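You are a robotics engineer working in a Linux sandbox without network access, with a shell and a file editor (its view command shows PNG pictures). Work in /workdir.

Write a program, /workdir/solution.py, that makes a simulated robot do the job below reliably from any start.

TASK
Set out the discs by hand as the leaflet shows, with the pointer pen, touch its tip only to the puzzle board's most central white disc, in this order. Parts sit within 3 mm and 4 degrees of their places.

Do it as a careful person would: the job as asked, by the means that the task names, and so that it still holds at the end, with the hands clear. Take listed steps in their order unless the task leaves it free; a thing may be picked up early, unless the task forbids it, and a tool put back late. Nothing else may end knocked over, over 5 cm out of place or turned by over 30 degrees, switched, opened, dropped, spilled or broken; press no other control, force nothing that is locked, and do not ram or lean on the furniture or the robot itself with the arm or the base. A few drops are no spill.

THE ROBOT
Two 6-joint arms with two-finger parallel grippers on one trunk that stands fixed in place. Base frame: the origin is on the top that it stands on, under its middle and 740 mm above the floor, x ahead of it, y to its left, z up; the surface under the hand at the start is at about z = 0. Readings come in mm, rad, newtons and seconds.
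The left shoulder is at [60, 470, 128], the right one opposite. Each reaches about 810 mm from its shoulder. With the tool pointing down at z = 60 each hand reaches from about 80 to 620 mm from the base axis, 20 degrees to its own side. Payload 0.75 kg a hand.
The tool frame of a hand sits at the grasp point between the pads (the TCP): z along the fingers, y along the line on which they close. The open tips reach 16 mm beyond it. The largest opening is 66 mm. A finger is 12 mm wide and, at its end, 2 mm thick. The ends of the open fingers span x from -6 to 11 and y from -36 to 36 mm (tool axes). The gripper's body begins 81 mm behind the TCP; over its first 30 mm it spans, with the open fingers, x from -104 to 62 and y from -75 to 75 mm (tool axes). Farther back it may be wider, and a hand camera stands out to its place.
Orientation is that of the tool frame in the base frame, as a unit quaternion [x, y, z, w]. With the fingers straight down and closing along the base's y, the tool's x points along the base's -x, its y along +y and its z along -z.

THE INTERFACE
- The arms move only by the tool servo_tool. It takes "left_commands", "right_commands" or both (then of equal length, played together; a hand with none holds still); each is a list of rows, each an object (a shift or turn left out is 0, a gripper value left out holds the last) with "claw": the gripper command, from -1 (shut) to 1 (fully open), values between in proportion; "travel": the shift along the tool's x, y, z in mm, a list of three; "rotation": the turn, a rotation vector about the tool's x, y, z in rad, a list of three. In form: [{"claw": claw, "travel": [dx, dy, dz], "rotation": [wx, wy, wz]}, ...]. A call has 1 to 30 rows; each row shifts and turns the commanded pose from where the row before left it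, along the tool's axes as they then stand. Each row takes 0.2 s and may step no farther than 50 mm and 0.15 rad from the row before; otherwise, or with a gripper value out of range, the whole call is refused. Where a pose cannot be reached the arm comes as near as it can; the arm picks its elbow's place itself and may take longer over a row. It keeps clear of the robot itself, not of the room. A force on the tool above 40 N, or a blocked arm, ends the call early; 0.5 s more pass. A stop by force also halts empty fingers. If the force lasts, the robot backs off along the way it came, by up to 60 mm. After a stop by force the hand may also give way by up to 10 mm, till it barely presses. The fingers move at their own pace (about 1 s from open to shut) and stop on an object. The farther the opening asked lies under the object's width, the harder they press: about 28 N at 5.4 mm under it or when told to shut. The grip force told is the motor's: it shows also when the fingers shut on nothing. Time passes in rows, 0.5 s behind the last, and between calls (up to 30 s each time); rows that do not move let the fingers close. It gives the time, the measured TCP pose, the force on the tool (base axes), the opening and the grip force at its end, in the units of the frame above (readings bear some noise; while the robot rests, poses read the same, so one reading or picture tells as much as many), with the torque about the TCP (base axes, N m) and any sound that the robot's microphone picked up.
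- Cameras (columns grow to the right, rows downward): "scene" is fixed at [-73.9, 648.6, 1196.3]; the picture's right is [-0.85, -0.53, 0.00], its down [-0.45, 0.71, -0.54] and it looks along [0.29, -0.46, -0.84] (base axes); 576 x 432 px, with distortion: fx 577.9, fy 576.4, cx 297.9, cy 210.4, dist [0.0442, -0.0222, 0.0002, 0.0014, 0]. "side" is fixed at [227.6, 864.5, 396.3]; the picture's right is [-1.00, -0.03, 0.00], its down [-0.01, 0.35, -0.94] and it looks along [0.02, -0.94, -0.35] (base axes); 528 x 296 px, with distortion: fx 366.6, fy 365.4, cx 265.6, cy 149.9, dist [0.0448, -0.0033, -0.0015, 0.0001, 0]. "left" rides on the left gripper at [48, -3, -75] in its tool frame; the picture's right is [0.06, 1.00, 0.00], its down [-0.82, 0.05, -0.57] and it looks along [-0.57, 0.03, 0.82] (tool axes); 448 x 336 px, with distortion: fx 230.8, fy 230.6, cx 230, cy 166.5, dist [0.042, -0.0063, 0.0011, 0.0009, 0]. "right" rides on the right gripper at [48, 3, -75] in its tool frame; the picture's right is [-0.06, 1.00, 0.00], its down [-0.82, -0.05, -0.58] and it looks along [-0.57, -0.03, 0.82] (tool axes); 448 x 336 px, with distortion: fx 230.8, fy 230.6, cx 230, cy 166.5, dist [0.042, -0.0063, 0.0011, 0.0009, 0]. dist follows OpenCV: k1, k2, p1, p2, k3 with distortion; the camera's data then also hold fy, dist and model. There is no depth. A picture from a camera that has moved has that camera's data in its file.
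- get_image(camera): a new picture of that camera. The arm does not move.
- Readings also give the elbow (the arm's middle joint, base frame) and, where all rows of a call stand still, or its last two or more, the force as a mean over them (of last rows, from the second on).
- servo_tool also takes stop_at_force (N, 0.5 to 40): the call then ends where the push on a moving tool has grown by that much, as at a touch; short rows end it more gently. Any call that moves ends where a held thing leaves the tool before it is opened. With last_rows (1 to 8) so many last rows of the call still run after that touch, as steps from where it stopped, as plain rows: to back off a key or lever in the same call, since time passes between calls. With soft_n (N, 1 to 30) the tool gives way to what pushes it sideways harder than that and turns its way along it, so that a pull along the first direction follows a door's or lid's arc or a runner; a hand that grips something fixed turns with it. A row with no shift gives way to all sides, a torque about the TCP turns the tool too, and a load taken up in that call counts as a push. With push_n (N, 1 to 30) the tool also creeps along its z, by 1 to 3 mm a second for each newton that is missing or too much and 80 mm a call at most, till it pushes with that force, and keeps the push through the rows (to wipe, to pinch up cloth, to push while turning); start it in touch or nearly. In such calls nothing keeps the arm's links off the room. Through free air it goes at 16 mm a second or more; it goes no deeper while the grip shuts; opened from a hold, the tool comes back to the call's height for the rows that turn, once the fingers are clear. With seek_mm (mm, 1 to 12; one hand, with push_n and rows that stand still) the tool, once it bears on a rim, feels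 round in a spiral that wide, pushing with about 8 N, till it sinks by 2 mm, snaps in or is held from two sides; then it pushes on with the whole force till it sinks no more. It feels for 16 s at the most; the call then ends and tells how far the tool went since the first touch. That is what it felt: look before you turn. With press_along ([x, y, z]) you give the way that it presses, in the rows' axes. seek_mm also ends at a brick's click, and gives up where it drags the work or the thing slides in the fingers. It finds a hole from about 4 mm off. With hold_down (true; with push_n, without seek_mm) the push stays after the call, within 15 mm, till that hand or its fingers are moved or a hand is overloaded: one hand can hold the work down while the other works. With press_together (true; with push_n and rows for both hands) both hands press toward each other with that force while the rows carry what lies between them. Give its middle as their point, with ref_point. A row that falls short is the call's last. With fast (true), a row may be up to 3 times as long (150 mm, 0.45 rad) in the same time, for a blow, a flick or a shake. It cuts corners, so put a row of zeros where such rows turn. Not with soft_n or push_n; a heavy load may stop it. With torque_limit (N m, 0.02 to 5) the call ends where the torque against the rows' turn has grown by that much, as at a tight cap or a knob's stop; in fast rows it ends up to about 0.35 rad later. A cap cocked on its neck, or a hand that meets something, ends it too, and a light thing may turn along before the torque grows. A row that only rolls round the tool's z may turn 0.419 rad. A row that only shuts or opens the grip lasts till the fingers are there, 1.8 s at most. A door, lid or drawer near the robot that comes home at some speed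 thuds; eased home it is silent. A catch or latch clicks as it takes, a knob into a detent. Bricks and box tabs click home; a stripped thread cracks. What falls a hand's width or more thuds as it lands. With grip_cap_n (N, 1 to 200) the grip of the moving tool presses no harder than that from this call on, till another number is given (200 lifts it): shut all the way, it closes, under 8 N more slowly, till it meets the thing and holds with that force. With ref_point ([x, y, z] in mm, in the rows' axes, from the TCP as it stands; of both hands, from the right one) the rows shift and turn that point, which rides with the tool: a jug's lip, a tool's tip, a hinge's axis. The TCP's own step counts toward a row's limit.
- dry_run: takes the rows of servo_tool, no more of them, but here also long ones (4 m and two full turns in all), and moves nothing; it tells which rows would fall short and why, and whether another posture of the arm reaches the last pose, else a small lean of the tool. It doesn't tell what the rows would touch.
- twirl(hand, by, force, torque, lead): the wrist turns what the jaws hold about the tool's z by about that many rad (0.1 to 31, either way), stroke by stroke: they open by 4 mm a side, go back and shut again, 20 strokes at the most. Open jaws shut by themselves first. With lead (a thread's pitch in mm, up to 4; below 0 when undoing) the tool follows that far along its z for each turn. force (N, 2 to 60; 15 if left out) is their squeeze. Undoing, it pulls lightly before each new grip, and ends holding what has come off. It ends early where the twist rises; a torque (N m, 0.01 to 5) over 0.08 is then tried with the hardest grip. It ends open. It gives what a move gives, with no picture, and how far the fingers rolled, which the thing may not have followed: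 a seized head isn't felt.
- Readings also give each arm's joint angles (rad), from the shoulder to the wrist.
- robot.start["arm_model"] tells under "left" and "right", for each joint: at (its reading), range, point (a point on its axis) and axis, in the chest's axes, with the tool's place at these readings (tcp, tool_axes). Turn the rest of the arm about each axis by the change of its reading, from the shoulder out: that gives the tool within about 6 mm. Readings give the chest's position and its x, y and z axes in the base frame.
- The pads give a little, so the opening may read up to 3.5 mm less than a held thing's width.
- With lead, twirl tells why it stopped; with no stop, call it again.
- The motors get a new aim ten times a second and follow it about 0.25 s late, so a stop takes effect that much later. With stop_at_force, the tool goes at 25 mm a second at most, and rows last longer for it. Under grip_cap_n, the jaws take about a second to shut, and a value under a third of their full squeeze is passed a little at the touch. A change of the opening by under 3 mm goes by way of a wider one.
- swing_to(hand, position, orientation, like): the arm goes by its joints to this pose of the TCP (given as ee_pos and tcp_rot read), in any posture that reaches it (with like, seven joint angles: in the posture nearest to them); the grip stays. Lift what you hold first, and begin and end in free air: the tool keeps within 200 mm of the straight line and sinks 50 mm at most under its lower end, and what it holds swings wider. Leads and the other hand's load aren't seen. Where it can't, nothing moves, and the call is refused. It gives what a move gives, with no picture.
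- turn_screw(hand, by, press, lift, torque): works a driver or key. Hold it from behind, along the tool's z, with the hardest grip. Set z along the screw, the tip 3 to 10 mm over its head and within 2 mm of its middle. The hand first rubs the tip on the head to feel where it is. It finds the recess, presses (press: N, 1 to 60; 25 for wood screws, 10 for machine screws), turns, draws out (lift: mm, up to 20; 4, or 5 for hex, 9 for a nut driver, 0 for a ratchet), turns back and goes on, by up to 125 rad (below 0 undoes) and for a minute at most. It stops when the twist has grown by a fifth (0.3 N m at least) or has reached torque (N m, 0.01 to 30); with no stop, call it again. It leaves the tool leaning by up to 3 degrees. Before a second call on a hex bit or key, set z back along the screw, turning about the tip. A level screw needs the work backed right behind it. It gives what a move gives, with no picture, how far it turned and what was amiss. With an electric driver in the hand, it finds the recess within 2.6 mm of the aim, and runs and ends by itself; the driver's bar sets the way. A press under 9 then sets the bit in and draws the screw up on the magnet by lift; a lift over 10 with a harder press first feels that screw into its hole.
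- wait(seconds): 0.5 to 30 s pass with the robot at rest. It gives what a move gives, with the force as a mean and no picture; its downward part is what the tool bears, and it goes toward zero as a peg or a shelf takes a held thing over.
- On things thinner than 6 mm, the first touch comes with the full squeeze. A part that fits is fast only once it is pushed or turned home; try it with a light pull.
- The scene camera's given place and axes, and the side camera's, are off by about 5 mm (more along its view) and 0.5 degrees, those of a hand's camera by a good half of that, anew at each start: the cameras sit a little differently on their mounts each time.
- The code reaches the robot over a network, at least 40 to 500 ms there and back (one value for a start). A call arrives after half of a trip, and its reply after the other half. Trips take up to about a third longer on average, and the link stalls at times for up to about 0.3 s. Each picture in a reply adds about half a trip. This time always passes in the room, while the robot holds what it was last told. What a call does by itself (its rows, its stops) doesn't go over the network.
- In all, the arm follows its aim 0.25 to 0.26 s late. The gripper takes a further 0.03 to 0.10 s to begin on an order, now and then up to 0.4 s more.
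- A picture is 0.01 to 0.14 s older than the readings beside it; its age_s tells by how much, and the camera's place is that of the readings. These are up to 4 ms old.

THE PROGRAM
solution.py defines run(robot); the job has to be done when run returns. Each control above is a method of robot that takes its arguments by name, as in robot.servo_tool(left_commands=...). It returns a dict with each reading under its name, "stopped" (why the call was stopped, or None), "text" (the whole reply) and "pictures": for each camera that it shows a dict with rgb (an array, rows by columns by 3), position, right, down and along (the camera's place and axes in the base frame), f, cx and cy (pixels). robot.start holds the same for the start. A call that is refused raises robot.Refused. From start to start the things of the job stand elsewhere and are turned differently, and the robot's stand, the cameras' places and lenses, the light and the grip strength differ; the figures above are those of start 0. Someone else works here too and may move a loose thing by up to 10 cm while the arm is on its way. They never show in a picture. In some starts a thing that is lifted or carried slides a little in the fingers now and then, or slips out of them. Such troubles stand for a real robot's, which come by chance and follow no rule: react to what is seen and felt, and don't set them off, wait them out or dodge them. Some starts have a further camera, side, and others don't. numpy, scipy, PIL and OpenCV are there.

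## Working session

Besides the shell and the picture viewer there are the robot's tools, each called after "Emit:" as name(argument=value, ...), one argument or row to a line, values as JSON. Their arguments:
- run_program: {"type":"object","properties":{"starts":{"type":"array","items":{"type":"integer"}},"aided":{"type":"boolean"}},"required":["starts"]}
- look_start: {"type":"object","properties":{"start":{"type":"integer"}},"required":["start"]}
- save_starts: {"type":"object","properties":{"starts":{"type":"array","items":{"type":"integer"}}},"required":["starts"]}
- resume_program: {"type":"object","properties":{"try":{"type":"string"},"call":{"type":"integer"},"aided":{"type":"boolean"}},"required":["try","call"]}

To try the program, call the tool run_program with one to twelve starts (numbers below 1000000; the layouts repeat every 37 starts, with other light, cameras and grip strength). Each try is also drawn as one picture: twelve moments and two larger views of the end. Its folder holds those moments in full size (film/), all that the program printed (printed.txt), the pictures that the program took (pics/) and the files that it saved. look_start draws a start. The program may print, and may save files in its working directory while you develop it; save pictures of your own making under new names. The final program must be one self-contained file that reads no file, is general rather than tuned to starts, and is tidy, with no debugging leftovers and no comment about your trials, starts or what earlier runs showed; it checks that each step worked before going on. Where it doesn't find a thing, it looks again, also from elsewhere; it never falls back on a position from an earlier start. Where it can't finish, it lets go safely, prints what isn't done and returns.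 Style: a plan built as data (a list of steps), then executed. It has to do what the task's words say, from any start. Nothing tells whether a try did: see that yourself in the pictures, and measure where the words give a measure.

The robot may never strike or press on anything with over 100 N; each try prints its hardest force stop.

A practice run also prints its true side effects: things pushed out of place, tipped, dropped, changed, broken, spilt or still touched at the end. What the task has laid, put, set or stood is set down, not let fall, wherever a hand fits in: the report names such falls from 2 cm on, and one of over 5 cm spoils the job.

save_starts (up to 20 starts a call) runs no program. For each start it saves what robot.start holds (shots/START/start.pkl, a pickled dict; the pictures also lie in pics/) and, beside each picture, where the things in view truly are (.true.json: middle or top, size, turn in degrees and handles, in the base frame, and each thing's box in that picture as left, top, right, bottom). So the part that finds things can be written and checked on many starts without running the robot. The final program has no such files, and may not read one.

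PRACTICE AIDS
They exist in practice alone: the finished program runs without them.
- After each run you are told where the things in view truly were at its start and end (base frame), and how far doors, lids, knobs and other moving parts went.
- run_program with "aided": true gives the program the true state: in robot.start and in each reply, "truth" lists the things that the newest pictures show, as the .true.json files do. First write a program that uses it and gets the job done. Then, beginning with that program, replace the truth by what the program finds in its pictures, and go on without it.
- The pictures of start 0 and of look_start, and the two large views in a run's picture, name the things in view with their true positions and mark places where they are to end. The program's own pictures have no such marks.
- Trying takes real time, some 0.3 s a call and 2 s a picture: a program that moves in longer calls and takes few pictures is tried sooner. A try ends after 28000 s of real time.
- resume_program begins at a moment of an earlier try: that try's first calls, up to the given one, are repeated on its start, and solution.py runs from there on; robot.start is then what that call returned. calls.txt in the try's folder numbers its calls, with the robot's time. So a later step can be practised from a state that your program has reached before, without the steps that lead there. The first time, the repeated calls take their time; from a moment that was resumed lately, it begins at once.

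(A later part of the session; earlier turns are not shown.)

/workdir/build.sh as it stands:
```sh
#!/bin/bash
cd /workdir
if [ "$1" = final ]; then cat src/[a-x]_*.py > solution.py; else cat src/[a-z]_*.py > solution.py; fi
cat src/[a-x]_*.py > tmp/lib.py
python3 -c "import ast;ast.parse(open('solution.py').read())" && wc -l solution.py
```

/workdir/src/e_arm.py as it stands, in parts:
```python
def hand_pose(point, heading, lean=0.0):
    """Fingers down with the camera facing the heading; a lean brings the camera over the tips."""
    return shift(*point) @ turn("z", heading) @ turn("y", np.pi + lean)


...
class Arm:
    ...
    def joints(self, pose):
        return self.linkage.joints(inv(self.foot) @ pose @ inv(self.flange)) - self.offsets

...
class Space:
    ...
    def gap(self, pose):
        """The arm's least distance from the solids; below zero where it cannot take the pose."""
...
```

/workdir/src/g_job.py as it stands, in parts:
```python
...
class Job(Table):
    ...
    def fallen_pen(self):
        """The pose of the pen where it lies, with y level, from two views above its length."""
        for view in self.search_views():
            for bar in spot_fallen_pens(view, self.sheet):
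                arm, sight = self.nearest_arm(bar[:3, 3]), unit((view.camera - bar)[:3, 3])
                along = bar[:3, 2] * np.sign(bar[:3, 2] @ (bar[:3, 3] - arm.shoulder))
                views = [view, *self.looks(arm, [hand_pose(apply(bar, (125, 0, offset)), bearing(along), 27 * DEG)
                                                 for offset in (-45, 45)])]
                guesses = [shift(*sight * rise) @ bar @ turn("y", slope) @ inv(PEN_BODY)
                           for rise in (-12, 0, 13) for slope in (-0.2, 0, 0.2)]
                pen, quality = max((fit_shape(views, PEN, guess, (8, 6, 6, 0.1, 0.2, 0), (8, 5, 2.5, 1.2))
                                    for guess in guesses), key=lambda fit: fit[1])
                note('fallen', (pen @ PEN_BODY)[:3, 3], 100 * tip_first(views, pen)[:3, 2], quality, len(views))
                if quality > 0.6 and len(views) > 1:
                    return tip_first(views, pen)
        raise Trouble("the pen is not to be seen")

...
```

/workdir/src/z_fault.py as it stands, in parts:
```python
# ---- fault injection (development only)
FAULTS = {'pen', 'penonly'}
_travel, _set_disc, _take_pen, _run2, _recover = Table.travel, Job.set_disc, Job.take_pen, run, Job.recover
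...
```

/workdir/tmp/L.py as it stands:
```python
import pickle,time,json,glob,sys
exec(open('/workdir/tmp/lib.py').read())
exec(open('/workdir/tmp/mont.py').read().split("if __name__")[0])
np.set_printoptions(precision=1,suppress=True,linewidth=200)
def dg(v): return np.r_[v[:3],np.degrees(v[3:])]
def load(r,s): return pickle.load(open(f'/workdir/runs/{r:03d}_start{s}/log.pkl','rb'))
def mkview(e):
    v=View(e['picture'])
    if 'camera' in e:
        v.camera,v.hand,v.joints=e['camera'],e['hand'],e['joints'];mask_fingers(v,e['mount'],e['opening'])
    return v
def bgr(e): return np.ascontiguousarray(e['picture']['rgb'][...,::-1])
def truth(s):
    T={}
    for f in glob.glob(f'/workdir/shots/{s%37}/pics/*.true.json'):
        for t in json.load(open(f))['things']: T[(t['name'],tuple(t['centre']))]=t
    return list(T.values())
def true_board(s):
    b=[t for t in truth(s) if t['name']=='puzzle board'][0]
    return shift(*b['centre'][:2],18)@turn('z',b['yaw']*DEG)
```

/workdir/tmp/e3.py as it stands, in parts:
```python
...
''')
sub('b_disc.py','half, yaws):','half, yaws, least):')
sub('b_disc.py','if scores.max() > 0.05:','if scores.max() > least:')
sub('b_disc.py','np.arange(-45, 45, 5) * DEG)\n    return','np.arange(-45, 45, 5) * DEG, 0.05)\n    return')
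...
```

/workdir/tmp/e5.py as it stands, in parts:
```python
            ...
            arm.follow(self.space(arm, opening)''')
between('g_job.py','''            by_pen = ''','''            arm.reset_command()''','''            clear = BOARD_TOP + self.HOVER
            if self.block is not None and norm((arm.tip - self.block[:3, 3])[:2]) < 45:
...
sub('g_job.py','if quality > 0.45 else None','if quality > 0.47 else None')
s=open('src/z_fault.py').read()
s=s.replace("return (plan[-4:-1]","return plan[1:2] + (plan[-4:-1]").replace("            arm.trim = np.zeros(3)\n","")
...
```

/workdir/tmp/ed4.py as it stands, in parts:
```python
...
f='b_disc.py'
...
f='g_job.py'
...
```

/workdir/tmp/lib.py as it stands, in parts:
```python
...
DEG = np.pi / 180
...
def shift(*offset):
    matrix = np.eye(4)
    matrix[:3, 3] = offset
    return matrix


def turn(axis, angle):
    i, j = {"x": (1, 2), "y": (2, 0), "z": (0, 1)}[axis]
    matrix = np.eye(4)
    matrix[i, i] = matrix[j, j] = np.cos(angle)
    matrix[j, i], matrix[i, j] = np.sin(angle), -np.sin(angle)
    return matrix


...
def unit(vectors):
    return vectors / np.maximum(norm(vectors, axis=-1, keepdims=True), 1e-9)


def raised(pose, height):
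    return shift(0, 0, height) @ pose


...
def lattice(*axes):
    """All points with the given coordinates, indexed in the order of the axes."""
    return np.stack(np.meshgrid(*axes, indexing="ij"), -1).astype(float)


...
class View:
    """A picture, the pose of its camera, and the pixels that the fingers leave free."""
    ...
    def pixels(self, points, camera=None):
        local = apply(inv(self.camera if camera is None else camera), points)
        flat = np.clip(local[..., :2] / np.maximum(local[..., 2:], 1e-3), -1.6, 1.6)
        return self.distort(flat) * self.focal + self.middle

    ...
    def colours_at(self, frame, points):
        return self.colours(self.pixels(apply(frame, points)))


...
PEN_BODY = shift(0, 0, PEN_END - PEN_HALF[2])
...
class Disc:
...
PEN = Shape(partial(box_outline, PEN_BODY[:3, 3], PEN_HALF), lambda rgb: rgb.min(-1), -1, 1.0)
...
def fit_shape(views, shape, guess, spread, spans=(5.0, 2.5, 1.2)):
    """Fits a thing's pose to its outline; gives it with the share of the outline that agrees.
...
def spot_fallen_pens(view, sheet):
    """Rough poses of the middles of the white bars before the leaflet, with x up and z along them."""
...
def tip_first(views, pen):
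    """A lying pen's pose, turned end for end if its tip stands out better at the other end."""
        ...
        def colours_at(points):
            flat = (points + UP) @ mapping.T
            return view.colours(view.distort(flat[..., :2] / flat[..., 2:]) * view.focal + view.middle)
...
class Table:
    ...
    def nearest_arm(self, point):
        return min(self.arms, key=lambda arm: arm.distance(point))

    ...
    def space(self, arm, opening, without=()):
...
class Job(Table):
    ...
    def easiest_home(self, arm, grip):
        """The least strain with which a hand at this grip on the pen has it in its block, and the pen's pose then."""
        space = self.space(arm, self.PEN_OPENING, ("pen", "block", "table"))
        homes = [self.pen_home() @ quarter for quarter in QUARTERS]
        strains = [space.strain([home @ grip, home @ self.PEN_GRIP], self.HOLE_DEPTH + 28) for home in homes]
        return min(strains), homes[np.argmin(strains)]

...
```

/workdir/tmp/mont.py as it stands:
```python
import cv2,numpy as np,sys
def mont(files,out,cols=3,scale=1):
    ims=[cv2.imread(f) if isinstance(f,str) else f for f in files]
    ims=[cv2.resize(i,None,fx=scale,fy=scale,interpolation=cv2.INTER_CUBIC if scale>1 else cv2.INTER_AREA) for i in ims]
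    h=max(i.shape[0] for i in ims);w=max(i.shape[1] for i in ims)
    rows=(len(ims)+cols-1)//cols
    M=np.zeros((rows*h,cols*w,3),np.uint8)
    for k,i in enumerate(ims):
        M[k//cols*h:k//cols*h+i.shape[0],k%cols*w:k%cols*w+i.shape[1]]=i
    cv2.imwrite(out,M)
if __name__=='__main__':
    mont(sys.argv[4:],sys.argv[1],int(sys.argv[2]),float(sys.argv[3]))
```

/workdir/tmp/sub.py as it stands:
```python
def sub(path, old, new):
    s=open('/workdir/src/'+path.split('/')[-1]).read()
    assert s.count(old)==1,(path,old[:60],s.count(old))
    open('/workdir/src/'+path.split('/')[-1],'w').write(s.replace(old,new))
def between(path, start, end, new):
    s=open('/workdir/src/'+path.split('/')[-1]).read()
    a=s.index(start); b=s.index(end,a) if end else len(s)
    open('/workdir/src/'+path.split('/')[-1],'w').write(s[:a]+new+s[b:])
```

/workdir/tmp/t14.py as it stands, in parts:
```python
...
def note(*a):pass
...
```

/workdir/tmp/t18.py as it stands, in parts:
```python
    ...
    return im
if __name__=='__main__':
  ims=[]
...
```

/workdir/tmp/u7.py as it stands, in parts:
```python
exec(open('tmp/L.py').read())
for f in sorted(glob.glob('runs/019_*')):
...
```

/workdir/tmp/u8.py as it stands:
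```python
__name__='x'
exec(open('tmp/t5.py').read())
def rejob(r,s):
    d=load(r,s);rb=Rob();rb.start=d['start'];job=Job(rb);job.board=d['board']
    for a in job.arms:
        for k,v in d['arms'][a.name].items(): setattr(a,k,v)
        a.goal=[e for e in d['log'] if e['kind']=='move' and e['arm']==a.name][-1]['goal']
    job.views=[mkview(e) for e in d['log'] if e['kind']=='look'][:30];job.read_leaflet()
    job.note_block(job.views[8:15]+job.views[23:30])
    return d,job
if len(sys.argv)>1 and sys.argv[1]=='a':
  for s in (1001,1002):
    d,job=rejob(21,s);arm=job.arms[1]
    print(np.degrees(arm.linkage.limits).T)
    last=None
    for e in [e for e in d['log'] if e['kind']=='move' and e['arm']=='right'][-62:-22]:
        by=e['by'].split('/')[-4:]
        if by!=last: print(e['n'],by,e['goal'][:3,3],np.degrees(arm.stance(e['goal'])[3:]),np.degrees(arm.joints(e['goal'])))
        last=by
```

View /workdir/tmp/a.png

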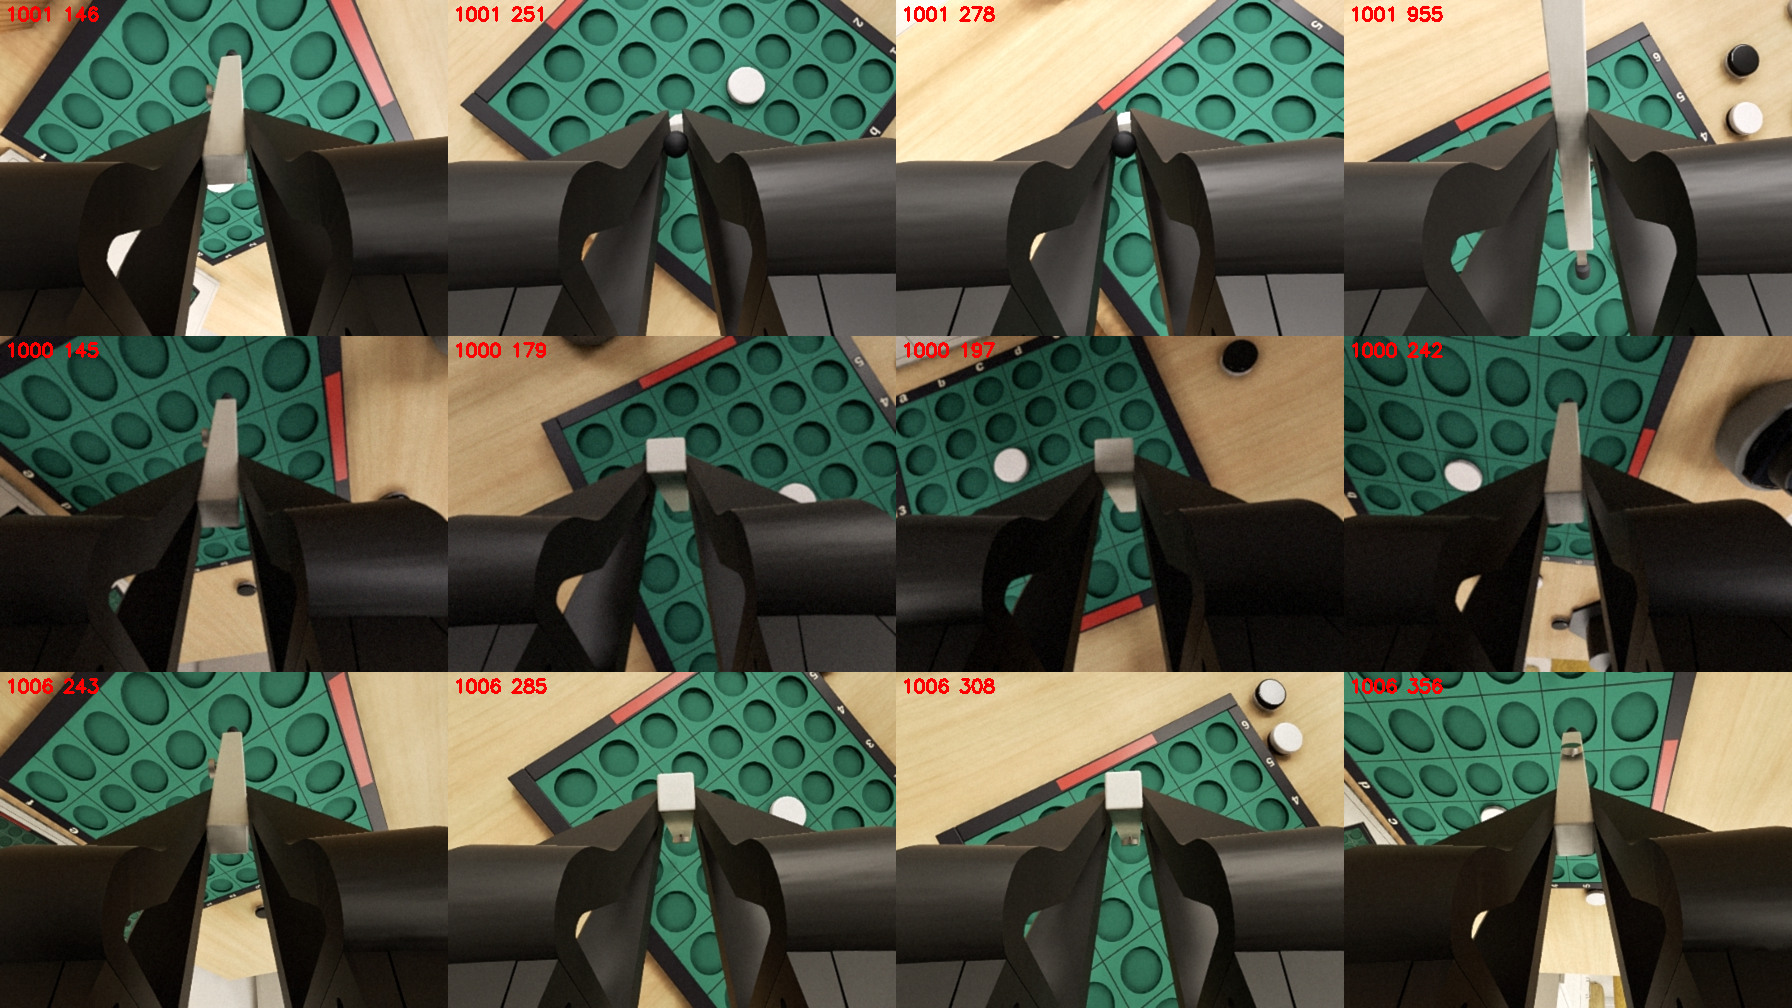

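```bash
cd /workdir && cat > tmp/v2.py <<'E'
__name__='x'
exec(open('tmp/u8.py').read().split("if len(sys.argv)")[0])
import pickle
cases=[]
for r,s in ((22,1001),(22,1000),(22,1002),(22,1005),(22,1006),(21,1000),(21,1001),(21,1002),(21,1004)):
    d,job=rejob(r,s)
    L=[e for e in d['log'] if e['kind']=='look' and 'fallen_pen' in e['by']]
    got=0
    for i,e in enumerate(L):
        if 'search_views' in e['by'] or i+1>=len(L) or 'search_views' in L[i+1]['by']: continue
        # last pair before a pick
        nxt=[x for x in d['log'] if x['n']>L[i+1]['n']][:1]
        if not nxt or 'pick_up_pen' not in nxt[0]['by']: continue
        sv=[x for x in L[:i] if 'search_views' in x['by']][-1]
        views=[mkview(sv),mkview(e),mkview(L[i+1])];view=views[0]
        fits=[]
        for bar in spot_fallen_pens(view,job.sheet):
            sight=unit((view.camera - bar)[:3, 3])
            guesses = [shift(*sight * rise) @ bar @ turn("y", slope) @ inv(PEN_BODY) for rise in (-12, 0, 13) for slope in (-0.2, 0, 0.2)]
            fits.append(max((fit_shape(views, PEN, guess, (8, 6, 6, 0.1, 0.2, 0), (8, 5, 2.5, 1.2)) for guess in guesses), key=lambda fit: fit[1]))
        if not fits: continue
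        pen,q=max(fits,key=lambda f:f[1])
        print(r,s,e['n'],round(q,2),(pen@PEN_BODY)[:3,3])
        cases.append((r,s,e['n'],views,pen))
pickle.dump([(r,s,n,[v.__dict__ for v in vs],p) for r,s,n,vs,p in cases],open('tmp/fallen.pkl','wb'))
E
python3 tmp/v2.py
cat > tmp/v3.py <<'E'
exec(open('tmp/L.py').read())
def mk(dd):
    v=View.__new__(View);v.__dict__.update(dd);return v
cases=[(r,s,n,[mk(v) for v in vs],p) for r,s,n,vs,p in pickle.load(open('tmp/fallen.pkl','rb'))]
if __name__=='__main__':
  ims=[]
  for r,s,n,views,pen in cases:
    p=tip_first(views,pen)
    rows=[]
    for v in views:
        pts=lattice([0],np.arange(-16,16,.5),np.arange(-130,62,.5))[0]
        rows.append(np.nan_to_num(v.colours_at(p,pts))[...,::-1].astype(np.uint8))
    im=np.ascontiguousarray(np.concatenate(rows));cv2.putText(im,f"{r} {s} {n}",(120,14),0,.5,(0,0,255),1);ims.append(im)
  mont(ims,'tmp/a.png',4)
E
python3 tmp/v3.py
```

```text
22 1001 174 0.68 [ 270.  -122.4   23.2]
22 1001 234 0.74 [ 269.2 -122.1   24.9]
22 1000 161 0.89 [254.6 -70.4  22.5]
22 1002 269 0.76 [ 218.5 -114.8   24.1]
22 1006 270 0.93 [ 334.4 -114.7   21.7]
22 1006 385 0.97 [311.7  10.7  24.4]
21 1001 139 0.78 [ 258.3 -147.8   23.2]
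21 1002 151 0.88 [209.2 -67.4  22.5]
21 1004 122 0.95 [ 348.2 -113.7   21.9]
21 1004 145 1.0 [ 348.4 -114.6   16.1]
21 1004 283 0.85 [ 370.  -233.6    5.3]
```

View /workdir/tmp/a.png

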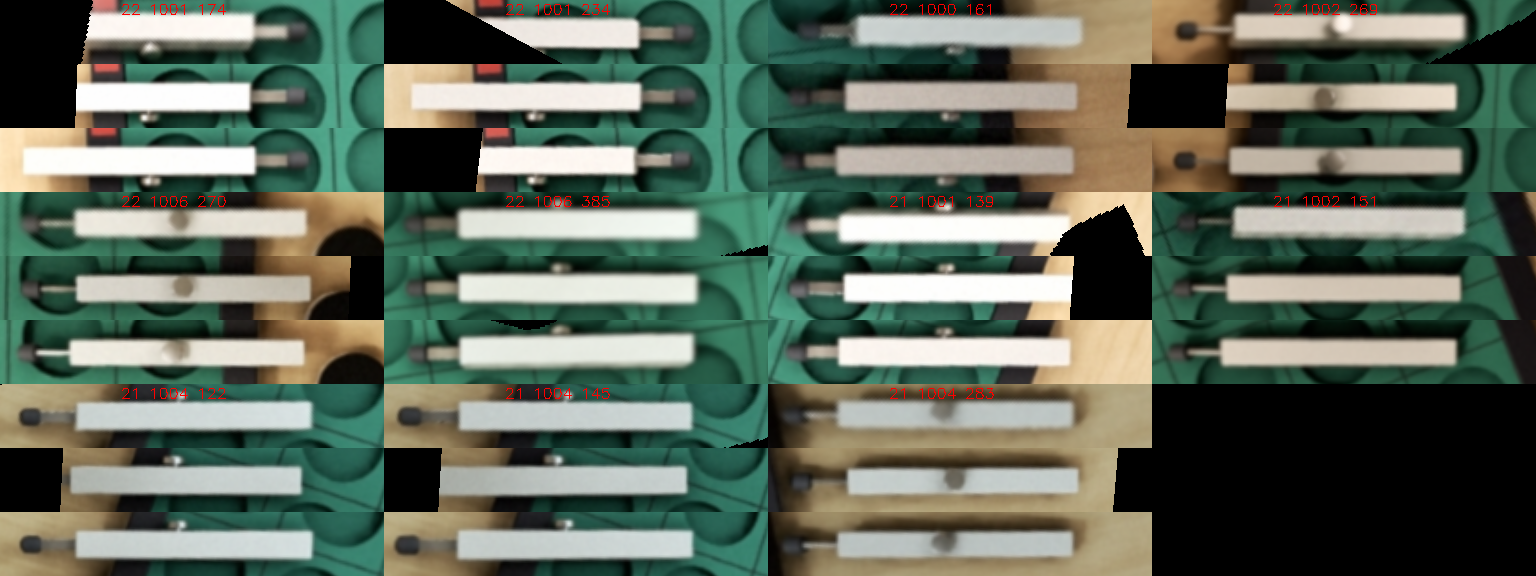

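```bash
cd /workdir && cat > tmp/v4.py <<'E'
__name__='x'
exec(open('tmp/v3.py').read())
for r,s,n,views,pen in cases:
    t=time.time()
    fits=[fit_shape(views,PEN,pen@shift(0,0,a),(8, 6, 6, 0.1, 0.2, 0), (8, 5, 2.5, 1.2)) for a in (0,-13,13,-26,26,-39,39)]
    p,q=max(fits,key=lambda f:f[1]);p2=tip_first(views,p)
    print(r,s,n,[round(f[1],2) for f in fits],(inv(pen)@p)[:3,3],100*p2[:3,2],100*tip_first(views,pen)[:3,2],round(time.time()-t,1))
E
python3 tmp/v4.py; cat tmp/sub.py
```

```text
22 1001 174 [np.float64(0.66), np.float64(0.58), np.float64(0.74), np.float64(0.49), np.float64(0.87), np.float64(0.31), np.float64(0.74)] [ 0.4 -0.1 27. ] [-99.9   4.1  -0.8] [99.9 -4.3  0.3] 0.5
22 1001 234 [np.float64(0.74), np.float64(0.83), np.float64(0.59), np.float64(0.93), np.float64(0.57), np.float64(0.8), np.float64(0.41)] [  1.    0.  -26.6] [-99.3   4.6 -11.1] [99.6 -4.8 -7.6] 0.5
22 1000 161 [np.float64(0.89), np.float64(0.77), np.float64(0.82), np.float64(0.71), np.float64(0.71), np.float64(0.65), np.float64(0.64)] [ 0.1  0.  -0. ] [-16.5 -98.4   6.7] [-16.5 -98.4   6.6] 0.5
22 1002 269 [np.float64(0.76), np.float64(0.71), np.float64(0.71), np.float64(0.65), np.float64(0.64), np.float64(0.53), np.float64(0.54)] [ 0.3 -0.   0. ] [-3.1 99.9 -1.4] [ -3.  100.   -0.9] 0.5
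22 1006 270 [np.float64(0.89), np.float64(0.79), np.float64(0.74), np.float64(0.73), np.float64(0.68), np.float64(0.59), np.float64(0.56)] [ 0.9  0.  -0.4] [  1.6 -99.9   4.1] [   1.6 -100.     1.8] 0.6
22 1006 385 [np.float64(0.98), np.float64(0.76), np.float64(0.71), np.float64(0.65), np.float64(0.71), np.float64(0.55), np.float64(0.58)] [ 0.5  0.  -0.2] [-13.2 -98.7  -8.9] [-13.3 -98.7  -8.6] 0.6
21 1001 139 [np.float64(0.78), np.float64(0.64), np.float64(0.68), np.float64(0.59), np.float64(0.63), np.float64(0.49), np.float64(0.53)] [ 0.7 -0.   0. ] [-93.9 -34.2   2.6] [-94.  -34.2   1.7] 0.6
21 1002 151 [np.float64(0.86), np.float64(0.66), np.float64(0.68), np.float64(0.6), np.float64(0.61), np.float64(0.54), np.float64(0.55)] [ 0.2  0.  -0.1] [-39.6 -91.8   2.2] [-39.5 -91.8   1.9] 0.6
21 1004 122 [np.float64(0.94), np.float64(0.78), np.float64(0.75), np.float64(0.68), np.float64(0.73), np.float64(0.62), np.float64(0.64)] [-0.3  0.   0.1] [-29.7  95.3  -5.4] [-29.7  95.3  -6.1] 0.5
21 1004 145 [np.float64(0.96), np.float64(0.78), np.float64(0.8), np.float64(0.68), np.float64(0.8), np.float64(0.64), np.float64(0.65)] [ 8.2 -0.2 -1. ] [-29.5  95.5  -1.1] [-29.   95.   11.7] 0.5
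21 1004 283 [np.float64(0.85), np.float64(0.68), np.float64(0.6), np.float64(0.6), np.float64(0.54), np.float64(0.54), np.float64(0.46)] [ 0.2  0.1 -0. ] [-23.  -97.2   5.2] [-22.9 -97.2   4.7] 0.5
def sub(path, old, new):
    s=open('/workdir/src/'+path.split('/')[-1]).read()
    assert s.count(old)==1,(path,old[:60],s.count(old))
    open('/workdir/src/'+path.split('/')[-1],'w').write(s.replace(old,new))
def between(path, start, end, new):
    s=open('/workdir/src/'+path.split('/')[-1]).read()
    a=s.index(start); b=s.index(end,a) if end else len(s)
    open('/workdir/src/'+path.split('/')[-1],'w').write(s[:a]+new+s[b:])
```

```bash
cd /workdir && cat > tmp/e6.py <<'E'
exec(open('tmp/sub.py').read())
sub('g_job.py','''                arm, sight = self.nearest_arm(bar[:3, 3]), unit((view.camera - bar)[:3, 3])
''','''                arm = self.nearest_arm(bar[:3, 3])
''')
between('g_job.py','''                guesses = [shift(*sight * rise) @ bar''','''                note('fallen\'''','''                pen, quality = fit_fallen_pen(views, bar)
''')
sub('b_disc.py','''def tip_first(views, pen):''','''def fit_fallen_pen(views, bar):
    """Fits a lying pen to a bar spotted in the first view: first its height and slope, then its ends."""
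    def best(guesses):
        return max((fit_shape(views, PEN, guess, (8, 6, 6, 0.1, 0.2, 0), (8, 5, 2.5, 1.2)) for guess in guesses),
                   key=lambda fit: fit[1])

    sight = unit((views[0].camera - bar)[:3, 3])
    pen, _ = best(shift(*sight * rise) @ bar @ turn("y", slope) @ inv(PEN_BODY)
                  for rise in (-12, 0, 13) for slope in (-0.2, 0, 0.2))
    return best(pen @ shift(0, 0, along) for along in range(-39, 40, 13))


def tip_first(views, pen):''')
sub('g_job.py',"if quality > 0.6 and len(views) > 1:","if quality > 0.68 and len(views) > 1:")
sub('z_fault.py',"FAULTS = {'pen', 'penonly'}","FAULTS = {'drop', 'disc', 'block', 'board'}")
E
python3 tmp/e6.py && ./build.sh && cat > tmp/v5.py <<'E'
__name__='x'
exec(open('tmp/u8.py').read().split("if len(sys.argv)")[0])
for r,s in ((22,1001),(22,1000),(22,1002),(22,1005),(22,1006)):
    d,job=rejob(r,s)
    L=[e for e in d['log'] if e['kind']=='look' and 'fallen_pen' in e['by']]
    out=[]
    for i,e in enumerate(L[:70]):
        if 'search_views' not in e['by']: continue
        rest=list(itertools.takewhile(lambda x:'search_views' not in x['by'],L[i+1:]))
        if not rest: continue
        v=mkview(e);bars=spot_fallen_pens(v,job.sheet)
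        if not bars: continue
        pen,q=fit_fallen_pen([v]+[mkview(x) for x in rest[:2]],bars[0])
        out.append(f"{e['n']} {(pen@PEN_BODY)[:3,3].round()} {q:.2f}")
    print(r,s,*out,sep='\n  ')
E
python3 tmp/v5.py
```

```text
1870 solution.py
22
  1001
  157 [340. 140.  -9.] 0.42
  171 [ 243. -121.   24.] 0.87
  217 [292. 140. -11.] 0.44
  329 [ 313. -219.   20.] 0.40
  341 [ 227. -151.   17.] 0.50
  353 [ 433. -287.   19.] 0.43
  359 [ 289. -233.   44.] 0.53
  371 [ 227. -114.   12.] 0.58
  380 [348. 140.  -8.] 0.42
  409 [227.  27.  12.] 0.46
  451 [ 86. 220.  14.] 0.00
  472 [ 59. 369.   1.] 0.24
  481 [342. 624.   7.] 0.23
22
  1000
  157 [255. -70.  23.] 0.89
  270 [243.   9.  23.] 0.93
22
  1002
  177 [217. -77.  24.] 0.85
  266 [ 219. -115.   24.] 0.76
22
  1005
  184 [ 340. -208.    5.] 0.82
  304 [ 418. -143.   13.] 0.97
  321 [ 418. -143.   14.] 0.98
  338 [ 417. -143.   13.] 0.98
  355 [ 418. -143.   13.] 0.98
  372 [ 418. -143.   14.] 0.96
  389 [ 418. -144.   14.] 0.97
22
  1006
  267 [ 334. -114.   22.] 0.89
  382 [312.  11.  25.] 0.98
```

```bash
cd /workdir && cat > tmp/v6.py <<'E'
__name__='x'
exec(open('tmp/u8.py').read().split("if len(sys.argv)")[0])
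d,job=rejob(22,1005)
L=[e for e in d['log'] if e['kind']=='look' and e['n']>=304][:3]
views=[mkview(e) for e in L]
pen,q=fit_fallen_pen(views,spot_fallen_pens(views[0],job.sheet)[0]);pen=tip_first(views,pen)
print(pen[:3,3],100*pen[:3,2],100*pen[:3,0])
for arm in job.arms:
  for lean in range(8,51,7):
    g=turn("y", np.pi / 2) @ hand_pose((0, 0, 0), 0, -lean * DEG) @ shift(0, 0, 3)
    sp=job.space(arm,24,('table','board'))
    print(arm.name,lean,round(sp.gap(pen@g),1),round(sp.gap(raised(pen@g,36)),1),np.degrees(arm.joints(pen@g)),round(job.easiest_home(arm,g)[0],1))
print(np.degrees(arm.linkage.limits).T)
mont([bgr(e) for e in L],'tmp/a.png',3)
E
python3 tmp/v6.py
```

```text
[ 406.  -175.8    7.4] [-33.2 -92.9 -16.5] [ -6.3 -15.3  98.6]
left 8 -inf -inf [ -67.4   84.    -0.3   16.7  108.6 -135.4] inf
left 15 -inf -inf [ -68.6   84.8   -0.3   21.7  113.  -135. ] inf
left 22 -inf -inf [ -69.7   85.7   -0.3   26.8  117.3 -134.1] inf
left 29 -inf -inf [ -70.7   86.8   -0.3   32.1  121.4 -132.7] inf
left 36 -inf -inf [ -71.6   88.    -0.3   37.6  125.4 -130.9] inf
left 43 -inf -inf [ -72.3   89.3   -0.3   43.4  129.1 -128.5] inf
left 50 -inf -inf [ -72.9   90.7   -0.3   49.7  132.5 -125.5] inf
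right 8 -24.2 -20.0 [ 33.6  29.4  97.6  22.7  39.9 -48.8] 1.1
right 15 -38.5 -25.3 [ 31.4  27.6 102.8  34.9  33.3 -61.5] 1.0
right 22 -45.0 -34.5 [ 29.1  26.6 107.6  52.5  28.7 -80. ] 1.0
right 29 -45.0 -44.5 [  26.8   26.4  111.9   74.4   27.8 -103. ] 1.0
right 36 -39.3 -39.3 [  24.4   27.3  115.5   94.9   31.  -124.8] 1.0
right 43 -29.5 -29.5 [  22.2   29.3  118.5  109.7   37.5 -141.4] 0.9
right 50 -31.9 -25.0 [  20.1   32.2  120.7  119.2   45.9 -153. ] 0.7
[[-175.   -92.8   11.5 -175.    11.5 -175. ]
 [ 175.    81.2  166.8  175.   126.   175. ]]
```

View /workdir/tmp/a.png

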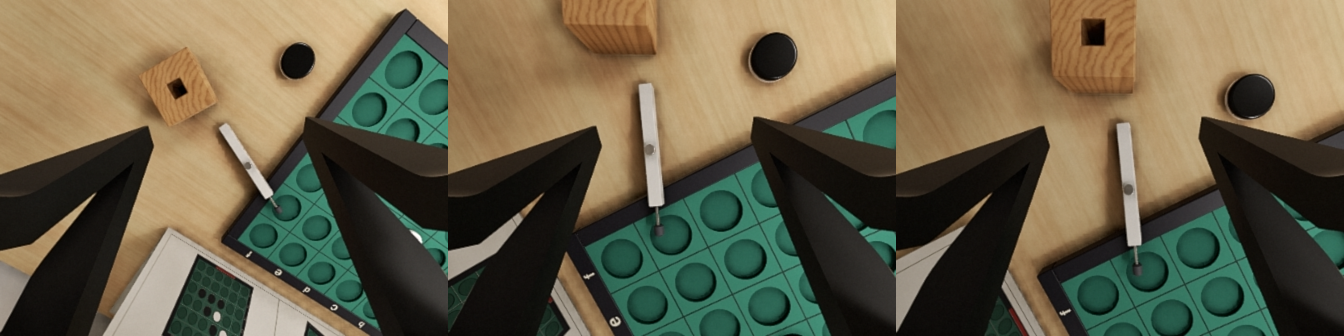

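Emit:
run_program(
  starts=[1002,1004,1010],
)

```text
start 1002: the program ran to its end; ended at 1613 s after 906 calls; force stops 0; side effects: none; picture: runs/023_start1002/film.png
truly, at the start (base frame, mm): puzzle board middle [249.0, 21.0, 9.0], turned -91.0 degrees; puzzle disc middle [164.0, -207.0, 7.0], turned -121.0 degrees; puzzle disc middle [157.0, 261.0, 7.0], turned -123.0 degrees; puzzle disc middle [256.0, 392.0, 7.0], turned -65.0 degrees; puzzle disc middle [206.0, -375.0, 7.0], turned 81.0 degrees; puzzle disc middle [318.0, 286.0, 7.0], turned -125.0 degrees; puzzle disc middle [237.0, -230.0, 7.0], turned 50.0 degrees; puzzle disc middle [12.0, 170.0, 7.0], turned 163.0 degrees; pointer pen middle [356.0, -254.0, 76.0], turned -110.0 degrees; pen block middle [359.0, -249.0, 29.0], turned -110.0 degrees; leaflet middle [599.0, -27.0, 133.0], turned -85.0 degrees
truly, at the end (base frame, mm): puzzle board middle [249.0, 21.0, 9.0], turned -91.0 degrees; puzzle disc middle [182.0, -205.0, 7.0], turned 63.0 degrees; puzzle disc middle [157.0, 261.0, 7.0], turned -123.0 degrees; puzzle disc middle [332.0, 99.0, 19.0], turned -97.0 degrees; puzzle disc middle [206.0, -375.0, 7.0], turned 81.0 degrees; puzzle disc middle [318.0, 286.0, 7.0], turned -125.0 degrees; puzzle disc middle [237.0, -230.0, 7.0], turned 50.0 degrees; puzzle disc middle [12.0, 170.0, 7.0], turned 163.0 degrees; pointer pen middle [356.0, -254.0, 76.0], turned -110.0 degrees; pen block middle [359.0, -249.0, 29.0], turned -110.0 degrees
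Trying to set a white disc on c3: the right hand INJECTED slip at [ 178. -166.   42.].
Trying to set a white disc on c3: no loose white disc is to be seen.
Trying to set a white disc on c3: no loose white disc is to be seen.
Trying to set a white disc on c3: no loose white disc is to be seen.
Trying to set a white disc on c3: no loose white disc is to be seen.
Trying to set a white disc on c3: no loose white disc is to be seen.
Trying to set a white disc on c3: no loose white disc is to be seen.
Not done: set a white disc on c3; set a black disc on c2; set a black disc on c4; set a black disc on d3; set a black disc on d4; set a black disc on e4; check the pattern; take the pen; touch the white disc on c3; put the pen back; take the hands away.
calls 906 cpu 57

start 1004: the program ran to its end; ended at 795 s after 516 calls; force stops 0; side effects: none; picture: runs/023_start1004/film.png
truly, at the start (base frame, mm): puzzle board middle [393.0, 27.0, 9.0], turned -92.0 degrees; puzzle disc middle [267.0, -235.0, 7.0], turned -112.0 degrees; puzzle disc middle [193.0, 266.0, 7.0], turned 158.0 degrees; puzzle disc middle [440.0, 361.0, 7.0], turned -91.0 degrees; puzzle disc middle [112.0, -160.0, 7.0], turned 167.0 degrees; puzzle disc middle [353.0, 257.0, 7.0], turned 155.0 degrees; puzzle disc middle [456.0, -206.0, 7.0], turned 51.0 degrees; puzzle disc middle [183.0, 414.0, 7.0], turned -148.0 degrees; pointer pen middle [475.0, -302.0, 76.0], turned -69.0 degrees; pen block middle [475.0, -297.0, 29.0], turned -69.0 degrees; leaflet middle [718.0, -15.0, 133.0], turned -89.0 degrees
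truly, at the end (base frame, mm): puzzle board middle [393.0, 27.0, 9.0], turned -92.0 degrees; puzzle disc middle [420.0, 52.0, 19.0], turned 90.0 degrees; puzzle disc middle [365.0, 1.0, 19.0], turned 153.0 degrees; puzzle disc middle [476.0, 105.0, 19.0], turned -52.0 degrees; puzzle disc middle [363.0, -54.0, 19.0], turned 139.0 degrees; puzzle disc middle [474.0, 52.0, 19.0], turned 145.0 degrees; puzzle disc middle [419.0, -2.0, 19.0], turned 130.0 degrees; puzzle disc middle [366.0, 54.0, 19.0], turned -123.0 degrees; pointer pen middle [473.0, -301.0, 76.0], turned -68.0 degrees; pen block middle [473.0, -297.0, 29.0], turned -69.0 degrees
Trying to set a white disc on b2: the left hand INJECTED slip at [476. 225.  51.].
Trying to set a white disc on c3: the right hand INJECTED slip at [ 286. -197.   43.].
INJECTED disc [-64. -25.]
Trying to set a black disc on c4: the left hand INJECTED slip at [304. 279.  46.].
INJECTED board [-1. 43.]
INJECTED block [36. 30.]
Trying to take the pen: the pen's block is no longer where it stood.
Done.
calls 516 cpu 28

start 1010: the program ran to its end; ended at 658 s after 549 calls; force stops 0; side effects: none; picture: runs/023_start1010/film.png
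truly, at the start (base frame, mm): puzzle board middle [366.0, 23.0, 9.0], turned -90.0 degrees; puzzle disc middle [292.0, -211.0, 7.0], turned -84.0 degrees; puzzle disc middle [244.0, 275.0, 7.0], turned 34.0 degrees; puzzle disc middle [314.0, 263.0, 7.0], turned -101.0 degrees; puzzle disc middle [196.0, -350.0, 7.0], turned 84.0 degrees; puzzle disc middle [382.0, 340.0, 7.0], turned 55.0 degrees; puzzle disc middle [492.0, -232.0, 7.0], turned -143.0 degrees; puzzle disc middle [184.0, 432.0, 7.0], turned 160.0 degrees; pointer pen middle [406.0, -352.0, 76.0], turned -91.0 degrees; pen block middle [408.0, -347.0, 29.0], turned -91.0 degrees; leaflet middle [692.0, -40.0, 133.0], turned -88.0 degrees
truly, at the end (base frame, mm): puzzle board middle [366.0, 23.0, 9.0], turned -90.0 degrees; puzzle disc middle [393.0, 49.0, 19.0], turned 135.0 degrees; puzzle disc middle [339.0, -5.0, 19.0], turned 36.0 degrees; puzzle disc middle [447.0, 103.0, 19.0], turned -106.0 degrees; puzzle disc middle [339.0, -59.0, 19.0], turned 96.0 degrees; puzzle disc middle [447.0, 50.0, 19.0], turned 5.0 degrees; puzzle disc middle [393.0, -5.0, 19.0], turned -56.0 degrees; puzzle disc middle [339.0, 49.0, 19.0], turned 145.0 degrees; pointer pen middle [410.0, -347.0, 76.0], turned -91.0 degrees; pen block middle [407.0, -347.0, 29.0], turned -91.0 degrees
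INJECTED board [38. 51.]
INJECTED disc [-70. -41.]
Trying to set a black disc on c2: the left hand INJECTED slip at [400. 303.  43.].
Trying to set a black disc on c4: the left hand has not yet seated the disc.
Trying to set a black disc on d3: the right hand INJECTED slip at [421. -44.  54.].
Trying to set a black disc on e4: the right hand INJECTED slip at [ 301. -173.   47.].
INJECTED block [ 27. -72.]
Trying to take the pen: the pen's block is no longer where it stood.
Done.
calls 549 cpu 30
```

```bash
cd /workdir && cat > tmp/v7.py <<'E'
exec(open('tmp/L.py').read())
d=load(23,1002)
L=[e for e in d['log'] if e['kind']=='look']
i=[k for k,e in enumerate(L) if 'search' in e['by']][0]
ims=[]
for e in L[i-2:i+2]:
    im=bgr(e);v=mkview(e);p=v.pixels(np.array([182.,-205,13]));cv2.circle(im,tuple(p.astype(int).tolist()),30,(0,0,255),1);cv2.putText(im,str(e['n']),(5,20),0,.6,(0,0,255),2);ims.append(im)
mont(ims,'tmp/a.png',4)
E
python3 tmp/v7.py
```

```text
(no output)
```

View /workdir/tmp/a.png

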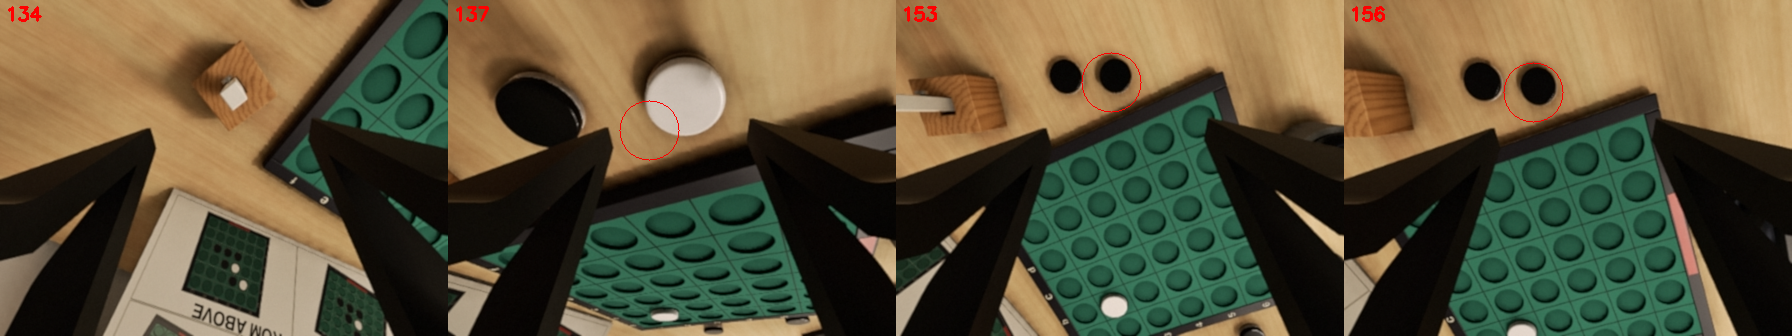

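```bash
cd /workdir && mv src/z_fault.py tmp/z_fault.py && ./build.sh && grep -c INJECTED solution.py; mkdir -p tmp/bak23 && cp src/* tmp/bak23/
```

```text
1804 solution.py
0
```

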